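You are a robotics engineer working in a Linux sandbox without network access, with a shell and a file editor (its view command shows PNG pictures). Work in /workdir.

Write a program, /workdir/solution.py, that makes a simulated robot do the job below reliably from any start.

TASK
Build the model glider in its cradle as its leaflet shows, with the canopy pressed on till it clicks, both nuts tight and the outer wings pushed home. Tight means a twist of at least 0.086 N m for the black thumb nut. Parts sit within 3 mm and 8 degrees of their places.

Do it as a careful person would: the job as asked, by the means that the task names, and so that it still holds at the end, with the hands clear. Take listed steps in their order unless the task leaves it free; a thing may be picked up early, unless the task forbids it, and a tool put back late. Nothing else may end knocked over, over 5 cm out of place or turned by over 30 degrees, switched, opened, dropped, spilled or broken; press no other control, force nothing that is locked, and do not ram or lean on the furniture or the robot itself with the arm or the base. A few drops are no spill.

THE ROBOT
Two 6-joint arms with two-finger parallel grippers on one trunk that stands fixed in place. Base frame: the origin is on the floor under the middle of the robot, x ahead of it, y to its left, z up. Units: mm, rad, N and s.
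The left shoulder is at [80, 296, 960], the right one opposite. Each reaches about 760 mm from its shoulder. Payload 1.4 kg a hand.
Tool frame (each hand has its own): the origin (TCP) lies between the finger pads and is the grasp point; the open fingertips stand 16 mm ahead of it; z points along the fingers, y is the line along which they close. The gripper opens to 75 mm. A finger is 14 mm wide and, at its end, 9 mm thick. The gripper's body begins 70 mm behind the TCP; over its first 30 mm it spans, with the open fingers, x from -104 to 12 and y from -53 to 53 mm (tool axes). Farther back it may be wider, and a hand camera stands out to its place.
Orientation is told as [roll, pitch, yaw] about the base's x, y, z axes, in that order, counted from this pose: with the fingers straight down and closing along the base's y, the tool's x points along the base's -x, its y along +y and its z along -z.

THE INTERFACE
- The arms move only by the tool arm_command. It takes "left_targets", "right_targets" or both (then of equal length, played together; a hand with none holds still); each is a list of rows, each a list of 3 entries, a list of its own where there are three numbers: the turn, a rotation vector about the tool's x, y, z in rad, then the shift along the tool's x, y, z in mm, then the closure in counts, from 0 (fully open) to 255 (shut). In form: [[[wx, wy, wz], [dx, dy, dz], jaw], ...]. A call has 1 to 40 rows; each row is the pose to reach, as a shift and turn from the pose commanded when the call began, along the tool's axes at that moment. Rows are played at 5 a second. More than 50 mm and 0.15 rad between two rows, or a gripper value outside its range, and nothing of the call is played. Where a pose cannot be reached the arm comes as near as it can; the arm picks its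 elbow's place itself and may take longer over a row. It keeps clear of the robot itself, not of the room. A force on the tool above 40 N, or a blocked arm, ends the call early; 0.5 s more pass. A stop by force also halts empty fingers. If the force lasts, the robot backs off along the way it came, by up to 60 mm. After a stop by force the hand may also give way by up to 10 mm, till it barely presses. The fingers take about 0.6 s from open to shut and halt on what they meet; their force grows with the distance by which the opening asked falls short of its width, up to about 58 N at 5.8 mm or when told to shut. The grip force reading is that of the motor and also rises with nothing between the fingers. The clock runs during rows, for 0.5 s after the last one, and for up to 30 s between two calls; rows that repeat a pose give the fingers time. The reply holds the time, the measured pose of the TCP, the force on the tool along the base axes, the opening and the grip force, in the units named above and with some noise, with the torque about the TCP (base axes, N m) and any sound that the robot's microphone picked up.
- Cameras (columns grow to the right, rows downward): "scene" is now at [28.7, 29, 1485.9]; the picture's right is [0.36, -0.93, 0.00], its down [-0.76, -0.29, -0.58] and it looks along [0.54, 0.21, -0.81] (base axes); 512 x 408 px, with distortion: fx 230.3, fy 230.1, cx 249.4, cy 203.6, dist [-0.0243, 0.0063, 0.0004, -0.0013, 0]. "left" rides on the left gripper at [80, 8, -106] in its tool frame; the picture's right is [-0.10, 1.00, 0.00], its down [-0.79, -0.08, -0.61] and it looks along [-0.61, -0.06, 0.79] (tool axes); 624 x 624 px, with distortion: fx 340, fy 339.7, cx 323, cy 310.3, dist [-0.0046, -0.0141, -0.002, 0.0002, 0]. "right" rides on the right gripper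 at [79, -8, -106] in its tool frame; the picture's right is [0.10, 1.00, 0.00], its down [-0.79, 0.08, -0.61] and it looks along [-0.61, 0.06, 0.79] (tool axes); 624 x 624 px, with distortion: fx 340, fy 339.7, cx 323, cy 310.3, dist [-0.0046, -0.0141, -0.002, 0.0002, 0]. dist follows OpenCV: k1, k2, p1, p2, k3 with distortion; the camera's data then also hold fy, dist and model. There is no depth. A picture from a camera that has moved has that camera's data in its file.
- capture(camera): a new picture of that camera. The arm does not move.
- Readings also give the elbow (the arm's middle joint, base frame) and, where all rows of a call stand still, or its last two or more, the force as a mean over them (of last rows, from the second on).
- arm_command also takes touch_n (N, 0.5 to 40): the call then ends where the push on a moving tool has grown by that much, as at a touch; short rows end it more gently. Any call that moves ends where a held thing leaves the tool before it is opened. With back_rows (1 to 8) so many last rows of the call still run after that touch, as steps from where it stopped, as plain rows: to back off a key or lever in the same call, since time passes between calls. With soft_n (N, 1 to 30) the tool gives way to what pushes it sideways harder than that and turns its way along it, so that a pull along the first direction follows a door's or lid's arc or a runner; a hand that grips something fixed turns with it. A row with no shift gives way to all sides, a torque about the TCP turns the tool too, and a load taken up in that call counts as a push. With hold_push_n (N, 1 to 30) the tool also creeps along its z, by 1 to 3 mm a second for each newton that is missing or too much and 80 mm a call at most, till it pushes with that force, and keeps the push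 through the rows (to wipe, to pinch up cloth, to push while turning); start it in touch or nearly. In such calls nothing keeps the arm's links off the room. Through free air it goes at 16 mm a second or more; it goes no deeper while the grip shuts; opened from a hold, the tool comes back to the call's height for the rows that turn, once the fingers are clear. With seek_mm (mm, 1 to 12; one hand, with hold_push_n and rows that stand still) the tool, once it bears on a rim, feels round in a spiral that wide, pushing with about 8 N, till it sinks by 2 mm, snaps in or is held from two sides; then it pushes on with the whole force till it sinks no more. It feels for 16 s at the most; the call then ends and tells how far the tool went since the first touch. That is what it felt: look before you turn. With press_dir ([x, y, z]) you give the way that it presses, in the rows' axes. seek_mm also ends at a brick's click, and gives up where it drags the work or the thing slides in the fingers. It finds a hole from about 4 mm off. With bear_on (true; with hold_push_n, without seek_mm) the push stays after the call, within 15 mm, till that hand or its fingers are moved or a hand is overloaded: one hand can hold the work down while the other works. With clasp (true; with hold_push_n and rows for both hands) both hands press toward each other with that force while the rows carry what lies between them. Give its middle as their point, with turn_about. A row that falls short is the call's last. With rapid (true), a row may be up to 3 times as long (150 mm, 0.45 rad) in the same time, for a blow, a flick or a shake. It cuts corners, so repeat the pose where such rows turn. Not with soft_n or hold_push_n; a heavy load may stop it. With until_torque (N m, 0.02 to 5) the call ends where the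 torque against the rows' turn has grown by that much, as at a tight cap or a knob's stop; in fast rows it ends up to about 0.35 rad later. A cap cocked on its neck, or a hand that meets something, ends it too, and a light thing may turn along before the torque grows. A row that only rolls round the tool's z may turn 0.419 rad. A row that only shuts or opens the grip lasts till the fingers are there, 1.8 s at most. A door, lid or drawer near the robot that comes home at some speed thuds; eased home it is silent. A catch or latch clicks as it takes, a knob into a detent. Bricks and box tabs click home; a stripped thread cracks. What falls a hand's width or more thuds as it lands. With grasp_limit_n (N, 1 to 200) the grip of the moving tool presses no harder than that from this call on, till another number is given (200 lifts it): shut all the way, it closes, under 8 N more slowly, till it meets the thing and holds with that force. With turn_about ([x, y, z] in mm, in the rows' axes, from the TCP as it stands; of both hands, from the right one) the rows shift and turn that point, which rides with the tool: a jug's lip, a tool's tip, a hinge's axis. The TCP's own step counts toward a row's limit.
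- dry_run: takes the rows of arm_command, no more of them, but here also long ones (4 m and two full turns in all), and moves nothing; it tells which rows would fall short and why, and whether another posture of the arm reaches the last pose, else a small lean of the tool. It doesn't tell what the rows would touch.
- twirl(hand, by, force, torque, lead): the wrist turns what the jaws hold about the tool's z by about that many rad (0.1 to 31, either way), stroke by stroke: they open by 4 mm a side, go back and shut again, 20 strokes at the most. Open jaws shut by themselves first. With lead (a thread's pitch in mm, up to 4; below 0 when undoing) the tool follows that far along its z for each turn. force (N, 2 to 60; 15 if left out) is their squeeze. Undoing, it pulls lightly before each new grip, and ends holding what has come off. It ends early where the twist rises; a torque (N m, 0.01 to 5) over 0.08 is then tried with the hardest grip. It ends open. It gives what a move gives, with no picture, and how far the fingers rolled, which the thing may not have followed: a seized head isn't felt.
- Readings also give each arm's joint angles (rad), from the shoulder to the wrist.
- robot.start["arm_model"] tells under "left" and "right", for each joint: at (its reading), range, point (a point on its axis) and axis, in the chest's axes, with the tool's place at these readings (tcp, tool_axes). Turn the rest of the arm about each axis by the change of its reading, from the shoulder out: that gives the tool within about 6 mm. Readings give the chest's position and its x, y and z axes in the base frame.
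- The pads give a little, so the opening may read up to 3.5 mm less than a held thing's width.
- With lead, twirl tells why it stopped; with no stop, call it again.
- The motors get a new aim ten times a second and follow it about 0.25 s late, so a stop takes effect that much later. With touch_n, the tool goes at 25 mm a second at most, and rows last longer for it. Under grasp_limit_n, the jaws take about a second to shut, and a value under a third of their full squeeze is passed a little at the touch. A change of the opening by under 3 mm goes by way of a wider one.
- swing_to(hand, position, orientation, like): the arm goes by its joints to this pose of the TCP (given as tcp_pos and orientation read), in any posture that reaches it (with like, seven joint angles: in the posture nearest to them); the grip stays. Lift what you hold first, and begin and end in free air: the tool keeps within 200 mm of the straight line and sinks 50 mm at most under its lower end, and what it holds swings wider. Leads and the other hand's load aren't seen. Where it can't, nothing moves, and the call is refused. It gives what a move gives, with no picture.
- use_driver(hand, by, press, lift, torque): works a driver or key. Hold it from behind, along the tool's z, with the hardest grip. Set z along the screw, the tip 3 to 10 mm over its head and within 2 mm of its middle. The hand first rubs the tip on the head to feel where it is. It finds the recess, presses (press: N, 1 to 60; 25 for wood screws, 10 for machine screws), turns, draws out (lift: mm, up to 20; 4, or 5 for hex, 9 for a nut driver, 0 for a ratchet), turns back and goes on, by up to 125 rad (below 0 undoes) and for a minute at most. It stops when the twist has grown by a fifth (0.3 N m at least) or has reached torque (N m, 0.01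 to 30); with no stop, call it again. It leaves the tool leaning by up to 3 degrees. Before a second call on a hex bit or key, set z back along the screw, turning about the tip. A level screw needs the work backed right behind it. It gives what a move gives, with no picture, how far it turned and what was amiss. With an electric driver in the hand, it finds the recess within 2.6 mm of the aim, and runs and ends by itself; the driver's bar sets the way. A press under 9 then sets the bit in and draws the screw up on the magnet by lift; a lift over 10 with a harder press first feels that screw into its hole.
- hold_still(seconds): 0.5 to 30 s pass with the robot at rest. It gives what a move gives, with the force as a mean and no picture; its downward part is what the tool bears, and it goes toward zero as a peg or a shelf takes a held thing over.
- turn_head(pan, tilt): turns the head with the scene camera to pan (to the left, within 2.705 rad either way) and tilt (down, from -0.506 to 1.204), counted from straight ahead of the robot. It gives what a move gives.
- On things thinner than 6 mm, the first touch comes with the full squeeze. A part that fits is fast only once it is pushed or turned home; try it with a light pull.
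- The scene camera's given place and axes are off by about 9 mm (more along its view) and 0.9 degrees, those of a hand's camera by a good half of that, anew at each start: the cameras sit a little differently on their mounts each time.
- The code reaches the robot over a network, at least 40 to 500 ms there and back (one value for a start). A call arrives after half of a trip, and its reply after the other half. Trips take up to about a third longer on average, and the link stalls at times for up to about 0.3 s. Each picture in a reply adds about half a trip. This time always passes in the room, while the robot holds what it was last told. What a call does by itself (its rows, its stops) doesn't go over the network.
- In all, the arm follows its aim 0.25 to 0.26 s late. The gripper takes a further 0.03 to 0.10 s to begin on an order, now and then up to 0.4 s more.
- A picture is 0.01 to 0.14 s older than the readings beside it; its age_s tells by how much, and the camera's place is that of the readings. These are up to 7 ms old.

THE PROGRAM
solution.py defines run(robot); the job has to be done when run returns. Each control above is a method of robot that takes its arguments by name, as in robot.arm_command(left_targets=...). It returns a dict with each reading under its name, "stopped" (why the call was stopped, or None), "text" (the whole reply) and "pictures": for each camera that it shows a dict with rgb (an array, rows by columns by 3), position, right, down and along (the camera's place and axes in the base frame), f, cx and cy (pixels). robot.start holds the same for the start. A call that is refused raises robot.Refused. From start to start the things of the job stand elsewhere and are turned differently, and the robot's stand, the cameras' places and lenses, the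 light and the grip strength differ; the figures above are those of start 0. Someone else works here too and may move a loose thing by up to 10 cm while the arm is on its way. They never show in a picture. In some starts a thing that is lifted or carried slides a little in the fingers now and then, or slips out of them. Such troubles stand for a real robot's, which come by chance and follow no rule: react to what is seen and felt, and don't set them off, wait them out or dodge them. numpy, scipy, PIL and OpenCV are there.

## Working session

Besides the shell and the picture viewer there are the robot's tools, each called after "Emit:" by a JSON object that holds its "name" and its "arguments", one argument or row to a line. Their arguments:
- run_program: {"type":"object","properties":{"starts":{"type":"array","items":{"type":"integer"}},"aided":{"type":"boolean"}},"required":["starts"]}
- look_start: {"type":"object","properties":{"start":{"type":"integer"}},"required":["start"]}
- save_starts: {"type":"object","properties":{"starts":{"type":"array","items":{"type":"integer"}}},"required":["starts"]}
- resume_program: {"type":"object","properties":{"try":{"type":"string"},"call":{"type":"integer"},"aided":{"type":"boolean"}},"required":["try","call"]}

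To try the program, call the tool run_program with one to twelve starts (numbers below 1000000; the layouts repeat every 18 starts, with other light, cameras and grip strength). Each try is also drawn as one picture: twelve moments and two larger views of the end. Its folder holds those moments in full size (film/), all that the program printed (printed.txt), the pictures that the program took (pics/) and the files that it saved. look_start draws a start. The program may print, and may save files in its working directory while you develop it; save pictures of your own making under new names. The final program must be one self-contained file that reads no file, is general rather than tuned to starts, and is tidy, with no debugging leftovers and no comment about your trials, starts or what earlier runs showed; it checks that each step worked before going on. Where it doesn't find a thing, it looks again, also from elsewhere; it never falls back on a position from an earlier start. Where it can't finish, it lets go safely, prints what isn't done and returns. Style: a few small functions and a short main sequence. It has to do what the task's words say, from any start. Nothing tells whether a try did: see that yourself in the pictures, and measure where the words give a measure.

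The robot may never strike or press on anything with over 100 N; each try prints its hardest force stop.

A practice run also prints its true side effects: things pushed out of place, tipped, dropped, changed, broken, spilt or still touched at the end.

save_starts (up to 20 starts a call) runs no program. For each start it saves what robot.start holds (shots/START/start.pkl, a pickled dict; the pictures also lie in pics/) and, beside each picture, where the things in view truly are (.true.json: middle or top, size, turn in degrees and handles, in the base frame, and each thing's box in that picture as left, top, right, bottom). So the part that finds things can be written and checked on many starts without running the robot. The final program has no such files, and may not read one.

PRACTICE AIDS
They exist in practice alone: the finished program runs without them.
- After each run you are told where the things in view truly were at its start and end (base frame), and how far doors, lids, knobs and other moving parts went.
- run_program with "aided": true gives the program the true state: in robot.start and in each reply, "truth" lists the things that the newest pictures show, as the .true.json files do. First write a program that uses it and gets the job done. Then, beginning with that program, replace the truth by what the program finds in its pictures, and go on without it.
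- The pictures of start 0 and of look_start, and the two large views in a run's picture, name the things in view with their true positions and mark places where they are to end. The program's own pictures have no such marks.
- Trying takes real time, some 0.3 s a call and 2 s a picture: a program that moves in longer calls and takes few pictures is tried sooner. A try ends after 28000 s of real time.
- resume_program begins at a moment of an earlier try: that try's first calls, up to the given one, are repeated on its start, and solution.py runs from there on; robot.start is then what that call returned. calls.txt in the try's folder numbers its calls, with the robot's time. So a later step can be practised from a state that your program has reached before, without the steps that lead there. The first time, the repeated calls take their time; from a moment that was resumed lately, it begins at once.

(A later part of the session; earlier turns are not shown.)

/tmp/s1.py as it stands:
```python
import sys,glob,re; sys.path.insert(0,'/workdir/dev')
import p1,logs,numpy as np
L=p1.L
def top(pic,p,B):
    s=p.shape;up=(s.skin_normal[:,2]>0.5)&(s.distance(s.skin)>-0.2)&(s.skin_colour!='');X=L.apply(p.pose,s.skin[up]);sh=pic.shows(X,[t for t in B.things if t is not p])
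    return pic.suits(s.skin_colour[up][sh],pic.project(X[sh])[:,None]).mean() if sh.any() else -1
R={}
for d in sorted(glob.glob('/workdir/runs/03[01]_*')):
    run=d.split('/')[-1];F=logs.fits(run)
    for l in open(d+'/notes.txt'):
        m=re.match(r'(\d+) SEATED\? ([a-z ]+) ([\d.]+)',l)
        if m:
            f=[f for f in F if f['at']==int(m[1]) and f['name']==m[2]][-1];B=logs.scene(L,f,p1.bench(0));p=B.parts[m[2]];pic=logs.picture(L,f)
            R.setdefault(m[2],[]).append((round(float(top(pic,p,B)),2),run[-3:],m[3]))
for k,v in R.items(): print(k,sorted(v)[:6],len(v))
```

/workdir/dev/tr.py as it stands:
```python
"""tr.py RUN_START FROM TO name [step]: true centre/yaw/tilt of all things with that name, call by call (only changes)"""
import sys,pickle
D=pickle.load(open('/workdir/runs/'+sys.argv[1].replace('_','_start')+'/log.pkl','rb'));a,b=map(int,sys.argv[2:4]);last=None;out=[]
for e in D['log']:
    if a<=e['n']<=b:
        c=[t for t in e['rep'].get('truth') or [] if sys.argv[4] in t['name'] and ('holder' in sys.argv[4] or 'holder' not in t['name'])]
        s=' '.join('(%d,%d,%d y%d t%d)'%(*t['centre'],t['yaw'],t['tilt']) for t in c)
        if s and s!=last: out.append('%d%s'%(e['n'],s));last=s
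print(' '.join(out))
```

```bash
cd /workdir && export OMP_NUM_THREADS=1; sed -i "s/^for k,v in R.items().*/print([x[:2] for x in sorted(R['weight']) if x[1] not in ('148',)]); print(max(x[0] for x in R['weight'] if x[1]=='148')); print([x for x in sorted(R['wing nut']+R['tail nut']) if x[2]!='0.00'][:8])/" /tmp/s1.py; python3 /tmp/s1.py | tr -d "' "; f(){ awk -v a=$2 -v b=$3 '$1>=a && $1<=b' runs/031_start$1/notes.txt | grep -E "$4" | cut -c1-${5:-150}; }; echo 158; f 158 633 720 'FIT pod|shut|TROUB|PLAN|STOPOVER|>>' 140; python3 dev/tr.py 031_158 633 720 pod; echo 156;  f 156 874 1039 'FIT pod' 100 | head -12;  python3 dev/tr.py 031_156 870 900 pod; python3 dev/near.py 110 4 031_156:875-1039:pod 031_158:650-720:pod
```

```text
[(0.1,154),(0.1,154),(0.1,154),(0.63,156),(0.64,140),(0.64,150),(0.64,155),(0.64,159),(0.66,138),(0.66,145),(0.66,151),(0.66,160),(0.67,141),(0.67,158),(0.68,146),(0.69,147),(0.69,152),(0.72,142),(0.73,144),(0.74,143),(0.75,139)]
0.37
[(0.29,147,0.63),(0.51,146,0.62),(0.52,156,0.60),(0.54,138,0.63),(0.56,141,0.64),(0.56,145,0.62),(0.58,154,0.73),(0.65,158,0.68)]
158
636 FIT pod q0.82 at [408.9 269.0 737.6] [0.0 -0.0 -94.0] moved [0.0 -4.0 -2.4] [-0.0 -0.0 0.8]
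640 FIT pod q0.85 at [408.5 267.9 737.3] [-0.1 0.0 -94.1] moved [-0.3 -1.0 -2.7] [-0.0 0.1 -0.1]
645 shut 18.3 l z795.5 err [0.1 -0.1 -0.8] rot [-0.0 0.0 -0.1] lag [0.6 -1.8 0.6] F [0 0 1] T [-0.03 -0.01 0.00] dj [-2 1 -4 2 -6 5] w16.4
648 FIT pod q0.75 at [405.9 267.2 767.1] [-0.8 0.6 -94.4] moved [-0.4 0.4 0.3] [-0.1 0.5 -0.2]
655 PLAN pod left 2.4 [-7 0 59 0 -35 0]  !!
657 FIT pod q0.01 at [409.9 272.7 740.0] [-0.0 -0.0 -95.3] moved [0.9 -0.3 0.0] [-0.0 0.0 -0.5]
659 FIT pod q0.07 at [403.3 274.1 739.9] [-0.0 0.0 -93.5] moved [-5.5 1.1 -0.1] [-0.0 0.0 1.3]
659 FIT pod q0.86 at [385.0 288.3 747.0] [-83.5 46.2 -96.1] moved [0.0 0.0 0.0] [0.0 0.0 0.0]
659 TROUBLE pod the pod lies elsewhere !!
659 STOPOVER pod left 3.0 [423.0 195.7 747.7 -0.9 -1.2 0.6] !!
661 FIT pod q0.86 at [385.8 286.2 747.5] [-85.8 45.4 -96.5] moved [0.8 -1.9 -0.7] [-1.7 1.1 0.1]
665 FIT pod q0.85 at [386.3 285.9 744.7] [-83.6 44.8 -95.6] moved [0.4 0.1 -2.9] [-0.2 -0.3 1.2]
671 shut 57.9 l z761.6 err [2.4 0.4 -0.9] rot [0.0 -0.2 0.1] lag [0.2 -4.0 -1.6] F [-1 0 1] T [0.05 0.07 0.00] dj [-8 7 -5 0 -6 8] w56.2
674 FIT pod q0.74 at [388.6 283.2 773.5] [-83.6 44.2 -96.1] moved [0.7 -0.8 0.9] [-0.7 -0.6 -0.1]
676 FIT pod q0.87 at [420.0 197.0 779.3] [-50.3 -66.1 36.9] moved [-0.3 0.9 0.8] [-0.0 0.3 -0.8]
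689 FIT pod q0.81 at [421.4 194.6 746.6] [-48.9 -67.5 36.9] moved [-2.5 -1.0 -1.2] [0.5 -0.3 0.1]
689 PLAN pod right 2.8 [22 -29 54 51 -51 79]  !!
692 FIT pod q0.93 at [425.2 195.1 749.4] [-48.3 -68.3 35.9] moved [3.8 0.3 1.4] [1.5 -1.0 -0.0]
696 FIT pod q0.83 at [426.1 193.9 749.3] [-49.9 -67.7 37.9] moved [0.8 -1.2 1.2] [-0.8 -0.6 0.5]
702 shut 2.2 r z791.0 err [1.1 -0.8 -2.0] rot [-0.0 -0.1 -0.1] lag [1.5 1.2 -1.7] F [-2 -2 1] T [0.01 0.03 0.02] dj [-1 14 -23 14 -2 -8] w0.
702 TROUBLE pod the fingers missed the pod !!
709 FIT pod q0.72 at [409.3 177.5 747.3] [-61.2 -54.2 17.0] moved [0.0 0.0 0.0] [0.0 0.0 0.0]
711 FIT pod q0.71 at [409.7 175.9 747.1] [-61.0 -54.5 17.1] moved [0.0 0.0 0.0] [0.0 0.0 0.0]
713 FIT pod q0.73 at [410.8 175.2 747.4] [-61.1 -54.4 17.2] moved [0.0 0.0 0.0] [0.0 0.0 0.0]
715 FIT pod q0.77 at [410.7 178.0 747.2] [-60.5 -55.0 18.4] moved [0.0 0.0 0.0] [0.0 0.0 0.0]
718 FIT pod q0.82 at [410.7 177.3 742.6] [-60.0 -54.6 16.5] moved [0.5 -0.4 -4.2] [1.3 -0.3 -1.3]
720 FIT pod q0.87 at [412.1 178.2 743.0] [-59.0 -54.5 17.1] moved [1.2 0.5 0.8] [0.6 0.5 0.7]
633(410,271,769 y176 t0) 645(411,271,769 y176 t1) 646(408,271,774 y176 t1) 647(408,271,799 y176 t1) 649(398,274,778 y166 t22) 650(416,288,754 y105 t82) 671(419,288,754 y108 t81) 672(416,289,760 y107 t81) 673(418,287,782 y107 t81) 675(397,209,788 y-91 t82) 677(397,210,756 y-89 t82) 679(398,208,760 y-90 t82) 681(400,208,755 y-90 t83) 682(399,208,755 y-90 t82) 683(399,208,754 y-90 t82) 702(393,199,755 y-109 t80) 703(392,199,754 y-115 t82) 704(392,199,754 y-114 t82) 705(392,198,754 y-114 t82)
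156
874 FIT pod q0.81 at [509.7 132.2 766.1] [0.6 2.2 -95.8] moved [0.1 1.1 0.5] [1.7 0.6 -1.6]
877 FIT pod q0.64 at [588.1 -444.0 748.9] [-39.5 62.8 78.0] moved [0.0 0.0 0.0] [0.0 0.0 0.0]
879 FIT pod q0.61 at [583.4 -446.7 748.4] [-39.8 62.7 78.3] moved [0.0 0.0 0.0] [0.0 0.0 0.0]
901 FIT pod q0.66 at [534.8 86.2 747.3] [-84.1 -4.6 -46.0] moved [0.0 0.0 0.0] [0.0 0.0 0.0]
955 FIT pod q0.00 at [534.8 86.2 747.3] [-84.1 -4.6 -46.0] moved [0.0 0.0 0.0] [0.0 0.0 0.0]
957 FIT pod q0.21 at [535.5 85.4 745.8] [-83.5 -8.8 -46.9] moved [-0.5 -0.2 -1.2] [-1.0 -3.2 1.9]
959 FIT pod q0.31 at [533.7 86.2 750.8] [-87.0 -8.4 -44.2] moved [-2.4 1.0 2.0] [-3.7 -0.3 2.8]
964 FIT pod q0.60 at [590.6 -441.7 748.9] [-39.7 62.7 78.2] moved [0.0 0.0 0.0] [0.0 0.0 0.0]
870(519,130,769 y-179 t0) 871(518,130,769 y177 t1) 872(520,129,775 y176 t1) 873(519,130,796 y176 t1) 875(556,116,759 y168 t73)
```

View /tmp/m1.png

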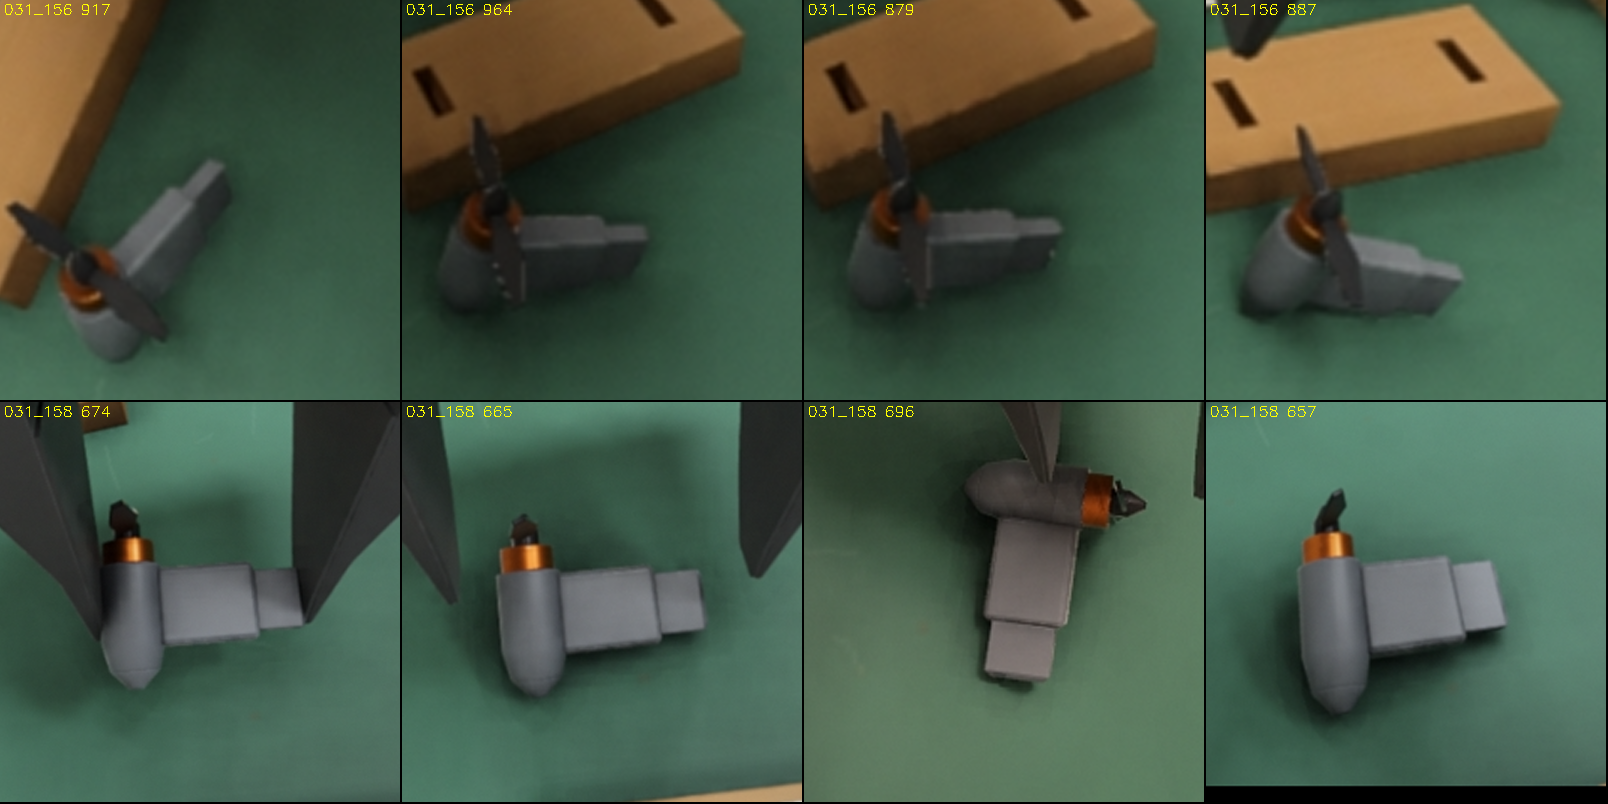

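```bash
cd /workdir; ls; wc src/*.py
```

```text
dev
old
pics
runs
shots
solution.py
src
start0
    18     76    574 src/00_head.py
   157    841   7322 src/10_geometry.py
   166   1410   9670 src/20_models.py
   225   1640  13288 src/30_vision.py
   244   1619  13418 src/40_arm.py
   192   1527  11549 src/45_parts.py
   221   1519  12973 src/50_bench.py
   199   1773  12888 src/55_plan.py
   580   3617  28924 src/60_skills.py
   157    735   6530 src/70_main.py
  2159  14757 117136 total
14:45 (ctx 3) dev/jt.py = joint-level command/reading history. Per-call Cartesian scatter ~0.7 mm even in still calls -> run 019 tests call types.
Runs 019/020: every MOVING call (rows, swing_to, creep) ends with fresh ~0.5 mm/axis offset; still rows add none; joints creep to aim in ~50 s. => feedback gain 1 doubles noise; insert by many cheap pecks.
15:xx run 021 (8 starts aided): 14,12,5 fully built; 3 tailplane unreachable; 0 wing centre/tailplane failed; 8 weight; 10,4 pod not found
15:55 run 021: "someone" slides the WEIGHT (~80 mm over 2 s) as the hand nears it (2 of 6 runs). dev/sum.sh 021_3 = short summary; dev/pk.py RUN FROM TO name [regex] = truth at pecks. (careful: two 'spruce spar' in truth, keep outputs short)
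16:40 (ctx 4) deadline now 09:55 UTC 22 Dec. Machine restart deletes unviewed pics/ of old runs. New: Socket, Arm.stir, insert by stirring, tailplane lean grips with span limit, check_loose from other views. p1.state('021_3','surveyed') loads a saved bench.
```

```bash
cd /workdir; cat src/45_parts.py src/50_bench.py
```

```text
# ---------------------------------------------------------------- the parts, how to hold them and where they go

Grip, Site = namedtuple('Grip', 'tool width cost sidelong', defaults=[False]), namedtuple('Site', 'pose rest')
ACROSS, ALONG, AROUND = np.radians([0, 180]), np.radians([90, 270]), np.radians(np.arange(0, 360, 15))
SIDES, DOWNWARD = [(0, 1, 0), (0, -1, 0)], np.array([0.0, 0, -1])
SLANTS = [(0, np.cos(angle), np.sin(angle)) for angle in np.radians([30, 40, 50, 60, 120, 130, 140, 150])]
LIFT = np.outer((0, 15, 50), UP)
DIHEDRAL, THREAD, PIN, TAIL_HOLE = 0.12, 5.5, 6.3, pose((-7.2, 0, 0))


def fingertips_at(x, y, floor, yaw, tilt):
    """The tool's pose with the pads about x and y and the fingertips down to the floor. The tilt is about the line of closing."""
    height = floor + 5 * np.cos(tilt) + 6 * abs(np.sin(tilt))
    return pose((x, y, height), rz(yaw) @ ry(-tilt) @ DOWN) @ pose((0, 0, -11))


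def backward(tool):
    """The steepest way up that keeps the open fingers on either side of what is between them."""
    return unit(UP - tool[:3, 1] * tool[2, 1])


def hold(surface, tool, cost, sidelong=False):
    """Yields the grip that the fingers get at about this pose, unless something wider would come between them."""
    side, across, depth = apply(inv(tool), surface).T
    between = (side < 6) & (side > 0.87 * depth - 20.5) & (abs(depth) < 16)
    held, on_pads = across[between], across[between & (side > -6)]
    if len(on_pads) and np.ptp(held) < np.ptp(on_pads) + 4:
        yield Grip(tool @ pose((0, (held.min() + held.max()) / 2, 0)), np.ptp(held), cost, sidelong)


def grips(surface, spots, yaws, tilt_cost):
    """Ways to hold a surface from above, at spots of (x, y, floor, cost), or at a pinch a little short of them."""
    for (*spot, cost), yaw, tilt, short in product(spots, yaws, np.radians(range(-45, 66, 5)), (0, 4)):
        yield from hold(surface, pose(rz(yaw) @ (-short, 0, 0)) @ fingertips_at(*spot, yaw, tilt), cost + tilt_cost * tilt ** 2 + 0.6 * short)


def sidelong_grips(surface, points, closings, cost):
    """Ways to hold a surface from any side, with the jaws closing along one of these lines and the fingertips a little past one of the points."""
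    for point, closing, sign, angle, past in product(points, closings, (1, -1), np.radians(range(0, 360, 6)), (5, 2.5, 0)):
        yield from hold(surface, pose(point, turn_onto(closing, (0, sign, 0)) @ ry(angle)) @ pose((0, 0, past - 16)), cost + (5 - past) ** 2 / 16, True)


def swivel(angle):
    """A turn of the tailplane about the hole for its stud."""
    return TAIL_HOLE @ pose(turn=rz(angle)) @ inv(TAIL_HOLE)


class Socket(namedtuple('Socket', 'body seat depth way push')):
    """Where a part goes: its pose on the body, how deep it goes in along which of its own axes, and how far the hand pushes on."""

    @property
    def pose(self):
        return self.body.pose @ self.seat

    @property
    def inward(self):
        return self.pose[:3, :3] @ self.way

    def tool(self, arm, before, aside=0):
        """The tool's pose that holds the load so far before the seat. At the end of the arm's reach the load leans a little."""
        place = self.pose[:3, 3] - before * self.inward + aside
        tools = np.array([pose(place, ry(-lean) @ self.pose[:3, :3]) for lean in np.radians(range(8))]) @ inv(arm.load.place)
        return tools[np.minimum(leeway(arm.solve_roughly(pose((4, 0, 0)) @ tools)), 0.04).argmax()]


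class Part(Thing):
    """A part of the glider. Its seat is its place on the body that takes it; it goes in by its depth, along its way.
    It goes in just as well with any of its turns about the vertical, and at a pinch askew, to be twisted home later.
    It rests on its holder, if it has one, at that height. Should it fall, one of its falls tells which side of it comes to lie lowest."""

    def __init__(self, name, shape, body, seat, depth, spots, yaws=ACROSS,
                 turns=(0,), askew=(), holder=None, height=0, way=(0, 0, -1), push=6, dullness=1, roll=2, hole=None, clamps=None, squeeze=75, tilt_cost=1,
                 falls=(), sidelong=()):
        super().__init__(name, shape)
        surface = np.vstack([shape.points, shape.skin])
        self.grips = [*grips(surface, spots, yaws, tilt_cost), *(grip for holds in sidelong for grip in sidelong_grips(surface, *holds))]
        self.falls = [np.eye(3), *(turn_onto(DOWNWARD, lowest) for lowest in falls)]
        self.turns = np.array([pose(turn=rz(turn)) for turn in turns])
        self.seatings = np.array([*self.turns, *(raised(swivel(angle), PIN) for angle in askew)])
        self.body, self.seat, self.depth, self.way, self.hole, self.clamps = body, seat, depth, np.array(way, float), hole, clamps
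        self.holder, self.upright = holder and Thing(name + "'s holder", holder), pose((0, 0, TABLE + height))
        self.push, self.dullness, self.roll, self.squeeze = push, dullness, roll, squeeze
        self.rest, self.origin, self.grasped = self.upright, None, None
        self.hints, self.last_seen, self.misses, self.seen_from = [], [], [], None

    @property
    def lying(self):
        """Its pose, with the height and slant that its way of resting gives it."""
        shift = self.pose @ inv(self.rest)
        level = pose(turn=rz(heading(shift))) @ self.rest
        return pose((self.middle - apply(level, self.shape.middle)) * (1, 1, 0)) @ level

    @property
    def berth(self):
        return 4 * (self.name == 'pod' and self.parent is None)

    @property
    def on_holder(self):
        return self.holder is not None and self.rest is self.upright

    @property
    def engaged(self):
        """Whether it sticks in its socket, at least part of the way."""
        return norm((self.pose - self.goal)[:3, 3]) < self.depth + 4

    @property
    def slid(self):
        """Whether it has moved much in the fingers."""
        return separation(inv(self.grasped), inv(self.place), 30) > 6

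    @property
    def mishaps(self):
        """The turns and heights in which it may lie after a fall. The pod needs no more than a push for that."""
        if self.grasped is None:
            return [(turn, 0) for turn in self.falls[1:3] if self.name == 'pod']
        on_plate = [(self.falls[0], self.goal[2, 3] - THREAD - TABLE)] if self.clamps and self.body.parent else []
        return [*product(self.falls, {0, 8, self.upright[2, 3] - TABLE}), *on_plate]

    def credit(self, where):
        """How far a find there is to be trusted: less, if that is far from where the part has been, or where it was missed."""
        middle = apply(where, self.shape.middle)
        away = min((norm((middle - seen)[:2]) for seen in self.last_seen), default=0)
        return np.interp(away, (130, 280), (1, 0.8)) * 0.85 ** sum(norm(middle - miss) < 18 for miss in self.misses)

    def standing(self, turn):
        """Its pose, turned so, with its middle over the origin and its lowest point level with it."""
        corners = self.shape.corners @ turn.T
        return pose(-np.r_[(turn @ self.shape.middle)[:2], corners[:, 2].min()], turn)

    def forget(self, missed=False):
        """Notes that its place is not known. If it was missed there, what looks like it there is trusted less from now on."""
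        if self.place is not None:
            self.last_seen.append(self.middle)
            self.misses += [self.middle] * missed
        self.parent = self.place = None

    @property
    def goal(self):
        return (self.body.goal if self.body.parent is None and isinstance(self.body, Part) else self.body.pose) @ self.seat

    @property
    def entry(self):
        """Shifts from the goal that the hand passes through."""
        mouth = self.goal[:3, :3] @ self.way * -(self.depth + 12)
        return [*LIFT[:2], mouth, mouth + (0, 0, 25)]


def glider_parts(cradle):
    """The parts in the order of the leaflet."""
    def by_chord(rear, spans, shallow):
        spots = [(rear, y, floor, abs(y) / 40 + cost) for y, (floor, cost) in product(spans, ((-3, 0), (0.9, shallow)))]
        return dict(spots=spots, yaws=ALONG, height=18, push=4.5)

    def nut(name, plate, x, z):
        return Part(name, nut_shape(), fuselage, pose((x, 0, z + THREAD)), 3.5, [(0, 0, 1.3, 0)], AROUND,
                    turns=AROUND, push=3.5, hole=pose(), clamps=plate, squeeze=3)

    def wing(colour, side):
        rails = [box(-30, 30, side * y0, side * y1, -18, top) for y0, y1, top in ((13, 133, -12), (19, 27, 0), (119, 127, 0))]
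        spots = [(28, side * y, floor, cost) for y, floor, cost in ((10, -3, 0), (38, -3, 0.5), (60, -3, 1), (38, 1, 1.5), (10, 1, 1.5), (60, 1, 2))]
        return Part(colour + ' wing', wing_shape(colour, side), centre, pose((0, side * 45.6, -0.3), rx(side * DIHEDRAL)), 25, spots, ALONG,
                    holder=Shape([('', rail) for rail in rails]), height=18, way=(0, -side, 0), push=9)

    by_ends = [([(0, 0, 18), (0, 0, 21)], [(1, 0, 0)], 0.5)]
    fuselage = Part('fuselage', fuselage_shape(), cradle, pose((4.6, 0, 29.8)), 9.5, [(20, 0, 13, 0), (-5, 0, 13, 0.5), (-25, 0, 13, 1)],
                    holder=trestle_shape(), height=16)
    centre = Part('wing centre', centre_shape(), fuselage, pose((29.5, 0, 45.7)), 17.5,
                  holder=rack_shape(-41, 130, 50, 30), **by_chord(28, (20, -20, 40, -40), 2))
    parts = [fuselage,
             Part('battery', battery_shape(), fuselage, pose((-34.65, 0, 15.7)), 14, [(0, 0, 16.5, 0)], turns=ACROSS,
                  falls=SIDES[:1], sidelong=by_ends),
             Part('weight', weight_shape(), fuselage, pose((-68.6, 0, 16.2)), 13.5, [(0, 0, 16.5, 0)], AROUND, turns=AROUND,
                  falls=SIDES[:1], sidelong=by_ends),
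             Part('canopy', canopy_shape(), fuselage, pose((-50, 0, 29.8)), 11, [(8, 0, 2.5, 0)], push=10),
             Part('tailplane', tailplane_shape(), fuselage, pose((182.25, 0, 31.5)), 13.5, holder=rack_shape(-128, 43, 50, 30),
                  hole=TAIL_HOLE, askew=np.outer((0.35, 0.6, 0.85, 1.1), (1, -1)).flat, **by_chord(21, (0, 7, -7), 0.6)),
             centre, nut('wing nut', 'wing centre', 19.3, 55.7), nut('tail nut', 'tailplane', 175.05, 37.3),
             Part('fin', fin_shape(), fuselage, pose((216.9, 0, 31.5)), 11, [(8, 0, 22, 0), (13, 0, 35, 0.2), (3, 0, 22, 0.5), (7, 0, 35, 0.6), (11, 0, 42, 0.9)], holder=stand_shape(), height=20,
                  falls=SIDES, sidelong=[([(x, y, z) for (x, z), y in product(((12, 22), (15, 35)), (2.5, -2.5))], [(0.98, 0, -0.2)], 0)]),
             Part('pod', pod_shape(), fuselage, pose((74.1, 0, 33.7)), 12, [(-1, 0, 42, 0)], dullness=1.25, roll=7, tilt_cost=3,
                  falls=[(-0.51, 0.845, -0.15), (-0.51, -0.845, -0.15), (0.9, 0.2, -0.38), (0.9, -0.2, -0.38)],
                  sidelong=[([(-1, 0, 48.75)], SLANTS, 0.5), ([(22.1, y, 48.75) for y in (17, -17)], [(1, 0, 0)], 1.2), ([(0, 0, 29)], [UP], 0.5)]),
             wing('green', 1), wing('red', -1)]
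    return {part.name: part for part in parts}


def fixtures(cradle):
    """What the hands keep clear of besides the parts: the leaflet, the other kits on the table, and the robot's trunk."""
    blocks = {'leaflet': apply(pose((227, 0, 0), ry(0.64)), box(0, 60, -135, 255, 0, 340)), 'building board': box(-125, 90, 415, 800, 0, 20),
              'other kits': box(-130, 300, 465, 800, 0, 55)}
    found = [Thing(name, Shape([('white', block)]), cradle.pose) for name, block in blocks.items()]
    return [*found, Thing('trunk', Shape([('black', box(-200, 130, -380, 380, 600, 1060))]), pose())]
# ---------------------------------------------------------------- the bench: what is where, and ways between

SURE, LIKELY = 0.95, 0.72  # what a find must be worth to end a search, and to count at all
SIGHT = np.array([-0.22, 0, 0.975])


def gaps(bodies, obstacles, most):
    """How near shapes at poses come to the table and to each obstacle."""
    found = np.full(1 + len(obstacles), float(most))
    for shape, where in bodies:
        found[0] = min(found[0], apply(where, shape.corners)[:, 2].min() - TABLE)
        for k, thing in enumerate(obstacles, 1):
            between, far = inv(thing.pose) @ where, most + thing.berth
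            if thing.shape.gap(apply(between, shape.middle)[None], shape.radius + far) < shape.radius + far:
                gap = min(thing.shape.gap(apply(between, shape.probes), far), shape.gap(apply(inv(between), thing.shape.probes), far))
                found[k] = min(found[k], gap - thing.berth)
    return found


def hand_at(arm, tool, width):
    return [(arm.shape, tool)] + [(finger.shape, tool @ pose((0, side * width / 2, 0))) for side, finger in arm.fingers.items()]


def is_hidden(point, camera, obstacles):
    return any(thing.shape.hides(apply(inv(thing.pose), [point]), apply(inv(thing.pose), camera[:3, 3]), 2)[0] for thing in obstacles)


class Bench:
    """The robot's arms and all that is known to be on the table."""

    def __init__(self, robot):
        self.robot = robot
        self.arms = [Arm(robot, 'left', 1), Arm(robot, 'right', -1)]
        self.cradle = Thing('cradle', cradle_shape())
        self.parts, self.fixtures, self.stand_place = glider_parts(self.cradle), [], None

    @property
    def things(self):
        holders = [part.holder for part in self.parts.values() if part.holder]
        return [thing for thing in (self.cradle, *self.parts.values(), *holders) if thing.place is not None]

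    def nearest_arm(self, point):
        return min(self.arms, key=lambda arm: norm(arm.pose[:3, 3] - point))

    def obstacles(self, *ignored):
        arms = [arm for arm in self.arms if arm in ignored]
        return [thing for thing in self.things if thing not in ignored and not any(map(thing.rides_on, arms))] + self.fixtures

    def clearance(self, arm, joints):
        tool = arm.tool(joints)
        load = [(arm.load.shape, tool @ arm.load.place)] if arm.load else []
        return gaps(hand_at(arm, tool, arm.width) + load, self.obstacles(arm), 25).min()

    def travel(self, arm, end):
        """Takes the arm to these joints by the lowest clear way, with the other arm out of it."""
        for other in self.arms:
            if other is not arm and abs(other.joints - self.parking(other)).max() > 0.1 and not other.load:
                self.travel_alone(other, self.parking(other))
        self.travel_alone(arm, end)

    def travel_alone(self, arm, end):
        if leeway(end) < 0:
            raise OutOfReach(f'the {arm.name} arm cannot reach that far')
        wanted, ways = min(self.clearance(arm, arm.joints), self.clearance(arm, end)) - 2, []
        for lift in [*np.outer((0, 0.08, 0.16, 0.28, 0.45), (0, 1, 0, 0, 0, 0)), *np.outer((0.15, 0.3, 0.5), (0, 1, -0.9, 0, 0, 0))]:
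            corners = [arm.joints - lift, end - lift, end] if lift.any() else [end]
            path = [joints for start, stop in pairwise([arm.joints, *corners]) for joints in steps_between(start, stop, 25)]
            ways.append((min(self.clearance(arm, joints) for joints in path), corners))
            if ways[-1][0] >= wanted:
                break
        clear, corners = max(ways, key=lambda way: way[0])
        if clear < min(wanted, 4):
            raise OutOfReach(f'the {arm.name} arm has no clear way')
        arm.follow(corners)

    @staticmethod
    def parking(arm):
        return np.array([arm.side * 0.9, 0.0, 1.6, 1.3, 0, 0])

    def views(self, arm, point, distance):
        """Joints at which the camera has the point in the open part of its picture, the plainest views first."""
        azimuth, found = np.arctan2(*(point - arm.shoulder[:3, 3])[1::-1]), []
        for turn, lean, tilt in product(np.radians([0, 40, -40, 80, -80]), np.radians([0, 20, -20, 40, -40]), np.radians(np.arange(-15, 61, 15))):
            tool = pose(point, rz(azimuth + turn) @ rx(lean) @ ry(-tilt) @ DOWN) @ pose(-arm.mount[:3, 3] - distance * SIGHT)
            joints = arm.solve(tool)
            if leeway(joints) > 0.15 and tool[2, 3] > TABLE + 130 and self.clearance(arm, joints) >= 25:
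                found.append((tilt ** 2 + lean ** 2 + 0.2 * turn ** 2, joints))
        return [joints for _, joints in sorted(found, key=lambda view: view[0])]

    def tour(self, arm, views):
        """Yields a picture from each of these views that the arm can get to."""
        for view in views:
            with suppress(OutOfReach):
                self.travel(arm, view)
                yield arm.look()

    def look_around(self, arm, point, blockers, count):
        """Takes a picture from where the arm is, and then, one by one, so many from other places. Yields whether the arm has moved."""
        arm.look()
        yield False
        views = [view for view in self.views(arm, point, 250) if not is_hidden(point, arm.tool(view) @ arm.mount, blockers)]
        for _ in islice(self.tour(arm, views[::max(1, min(4, len(views) // count))]), count):
            yield True

    @staticmethod
    def is_apart(point, things):
        return all(thing.shape.gap(apply(inv(thing.pose), point[None]), 3) > 2 for thing in things if 'holder' not in thing.name)

    def search(self, picture, thing, rest, sigma, rider=None):
        """Looks for the thing, with what may come with it, all over a picture. Returns what the best find is worth, and its pose."""
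        def find(guess):
            trial = Thing(thing.name, thing.shape, guess)
            riders = [Thing('rider', *rider, trial)] if rider else []
            for scale in (1, 0.5):
                support = fit([picture], trial, sigma * scale, [trial, *riders, *others], pose(trial.middle, rz(heading(guess @ inv(rest)))))
            shown = picture.shows(apply(trial.pose, thing.shape.skin), others).mean()
            apart = self.is_apart(trial.middle, others + self.fixtures)
            return apart * (support + colour_scores(picture, thing.shape, trial.pose[None])[0] / 2) * min(1, 0.35 + shown) * (shown > 0.45), trial.pose

        others = [other for other in self.things if not other.rides_on(thing) and other is not getattr(thing, 'holder', None)]
        worth, where = max([(0, None), *map(find, guesses(picture, thing.shape, rest, others))], key=lambda found: found[0])
        if worth < 0.45:
            return worth, where
        middle, turns = pose(apply(where, thing.shape.middle)), (np.pi,) if worth > SURE else (np.pi, 0.5, -0.5, 1.1, -1.1, 2.6, -2.6)
        return max([(worth, where), *(find(middle @ pose(turn=rz(turn)) @ inv(middle) @ where) for turn in turns)], key=lambda found: found[0])

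    def find_cradle(self):
        shot = self.robot.start['pictures']['scene']
        for pan in (0, 0.4, -0.4, None):
            worth, where = self.search(Picture(shot, camera_pose(shot)), self.cradle, pose((0, 0, TABLE)), spread((6, 6, 1), (0.5, 0.5, 3)))
            if worth > 0.9:
                self.cradle.place = self.cradle.anchor = pose((*where[:2, 3], TABLE), rz(heading(where)))
                self.fixtures = fixtures(self.cradle)
                return
            if pan is None:
                raise Trouble('the cradle was not found')
            for arm in self.arms:
                self.travel_alone(arm, self.parking(arm))
            self.robot.turn_head(pan=pan, tilt=1.0)
            shot = self.robot.capture(camera='scene')['pictures']['scene']

    def sight_cradle(self, picture, unsure):
        """Where a picture shows the cradle, and how sure that is."""
        home, finds = self.cradle.anchor, [(0, None)]
        for guess in [home, *(guesses(picture, self.cradle.shape, pose((0, 0, TABLE)), [], 3) if unsure > 0.2 else [])]:
            trial = Thing('cradle', self.cradle.shape, guess)
            for sigma in (spread(3 + 9 * unsure, 0.5 + 2 * unsure), spread(2 + 4 * unsure, 0.7 + unsure), spread(2, 0.7)):
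                support = fit([picture], trial, sigma, [trial])
            if separation(trial.pose, home, 250) < 25 + 70 * unsure:
                finds.append((support, trial.pose))
        return max(finds, key=lambda find: find[0])

    def calibrate(self, arm):
        """Looks at the cradle from very different postures, to learn how far the arm's readings are off."""
        shots = [self.robot.start['pictures'][arm.name]]
        arm.find_fingers(shots)
        views = self.views(arm, apply(self.cradle.pose, (60, 0, 10)), 310)
        chosen = views[:1]
        for _ in range(16):
            chosen.append(max(views, key=lambda view: min(norm((view - old) * (1, 1, 1, 1, 1.5, 0.6)) for old in chosen)))
        for picture in self.tour(arm, chosen):
            shots.append(picture.shot)
            support, where = self.sight_cradle(picture, 0.5 ** len(arm.sightings))
            if support: show(self, Thing('cradle', self.cradle.shape, where), [picture], self.cradle.anchor, support)  #dev
            if support > 0.62:
                arm.sightings.append((picture.joints, inv(picture.camera) @ where))
                arm.calibrate(self.cradle.anchor)
            if len(arm.sightings) == 6:
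                break
        if len(arm.sightings) < 4:
            raise Trouble(f'the {arm.name} camera does not make out the cradle')
        arm.find_fingers(shots)
        arm.calibrate(self.cradle.anchor)

    def spot(self, picture, part, least):
        """Looks for a loose part all over a picture, and notes where it is, if the find is worth more than the least. Returns that worth, or else 0."""
        def find(rest, slant, in_holder=None):
            sigma, rider = spread((4, 4, 1 + slant), (0.3 + slant, 0.3 + slant, 5)), part.holder and in_holder is not None and (part.holder.shape, in_holder)
            worth, where = self.search(picture, part, rest, sigma, rider)
            return worth and worth * (1 - slant / 50) * part.credit(where), where, where if slant else rest, in_holder

        finds = [find(part.upright, 0, pose(-np.array(slot))) for slot in [(0, 0, 0), SPARE_SLOT][:1 + (part.name == 'fin')]]
        if max(found[0] for found in finds) < SURE:
            finds += [find(pose((0, 0, TABLE + height)) @ part.standing(turn), 7 * (height > 0)) for turn, height in part.mishaps]
        worth, where, rest, in_holder = max(finds, key=lambda found: found[0])
        if worth > 0.6: show(self, Thing(part.name, part.shape, where), [picture], where, worth)  #dev
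        if worth * part.dullness > 0.55:
            part.hints.append((worth, apply(where, part.shape.middle)))
        worth = worth and worth * part.dullness * np.interp(norm(where[:3, 3] - picture.eye), (400, 550), (1, 0.7))
        if worth <= least:
            return 0
        part.rest, part.place, part.seen_from = rest, where, picture.eye
        if part.on_holder and (part.origin is None or part.name == 'fin'):
            part.holder.place = part.lying @ in_holder
        return worth

    def survey(self, parts):
        """Looks over the table, from one place after another, and closer wherever a part may have shown, until all are found for sure or all has been seen twice."""
        def look_at(point, distance, choice):
            for arm in sorted(self.arms, key=lambda arm: -arm.side * point[1]):
                for picture in self.tour(arm, self.views(arm, point, distance)[choice:choice + 3]):
                    best.update({part: self.spot(picture, part, best[part]) or best[part] for part in parts if best[part] < SURE})
                    return

        best = dict.fromkeys(parts, LIKELY)
        for part in parts:
            part.forget()
            part.hints = []
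        spots = [(80, -170), (80, 140), (60, 330), (60, -300), (190, 280), (0, 0), (190, -200), (-50, 230), (-50, -180), (-100, 340)]
        haunts = [(x, y, TABLE + 10) for part in parts for x, y, _ in part.last_seen[:-3:-1]]
        for choice in (0, 4):
            for point in np.array([*haunts, *apply(self.cradle.pose, [(x, y, 0) for x, y in spots])]):
                if min(best.values()) < 0.85:
                    look_at(point, 330, choice)
            for part, rank in product(parts, range(3)):
                if best[part] < SURE and part.hints:
                    part.hints.sort(key=lambda hint: hint[0])
                    look_at(part.hints.pop()[1], 250, choice + 3 * rank)
        say('SURVEY', ' '.join('%s %.2f' % (part.name[:6], best[part]) for part in parts if best[part] < 1.1), loud=True)  #dev
        if any(part.place is None for part in parts):
            raise Trouble(' and '.join(f'the {part.name}' for part in parts if part.place is None) + ' could not be found')
```

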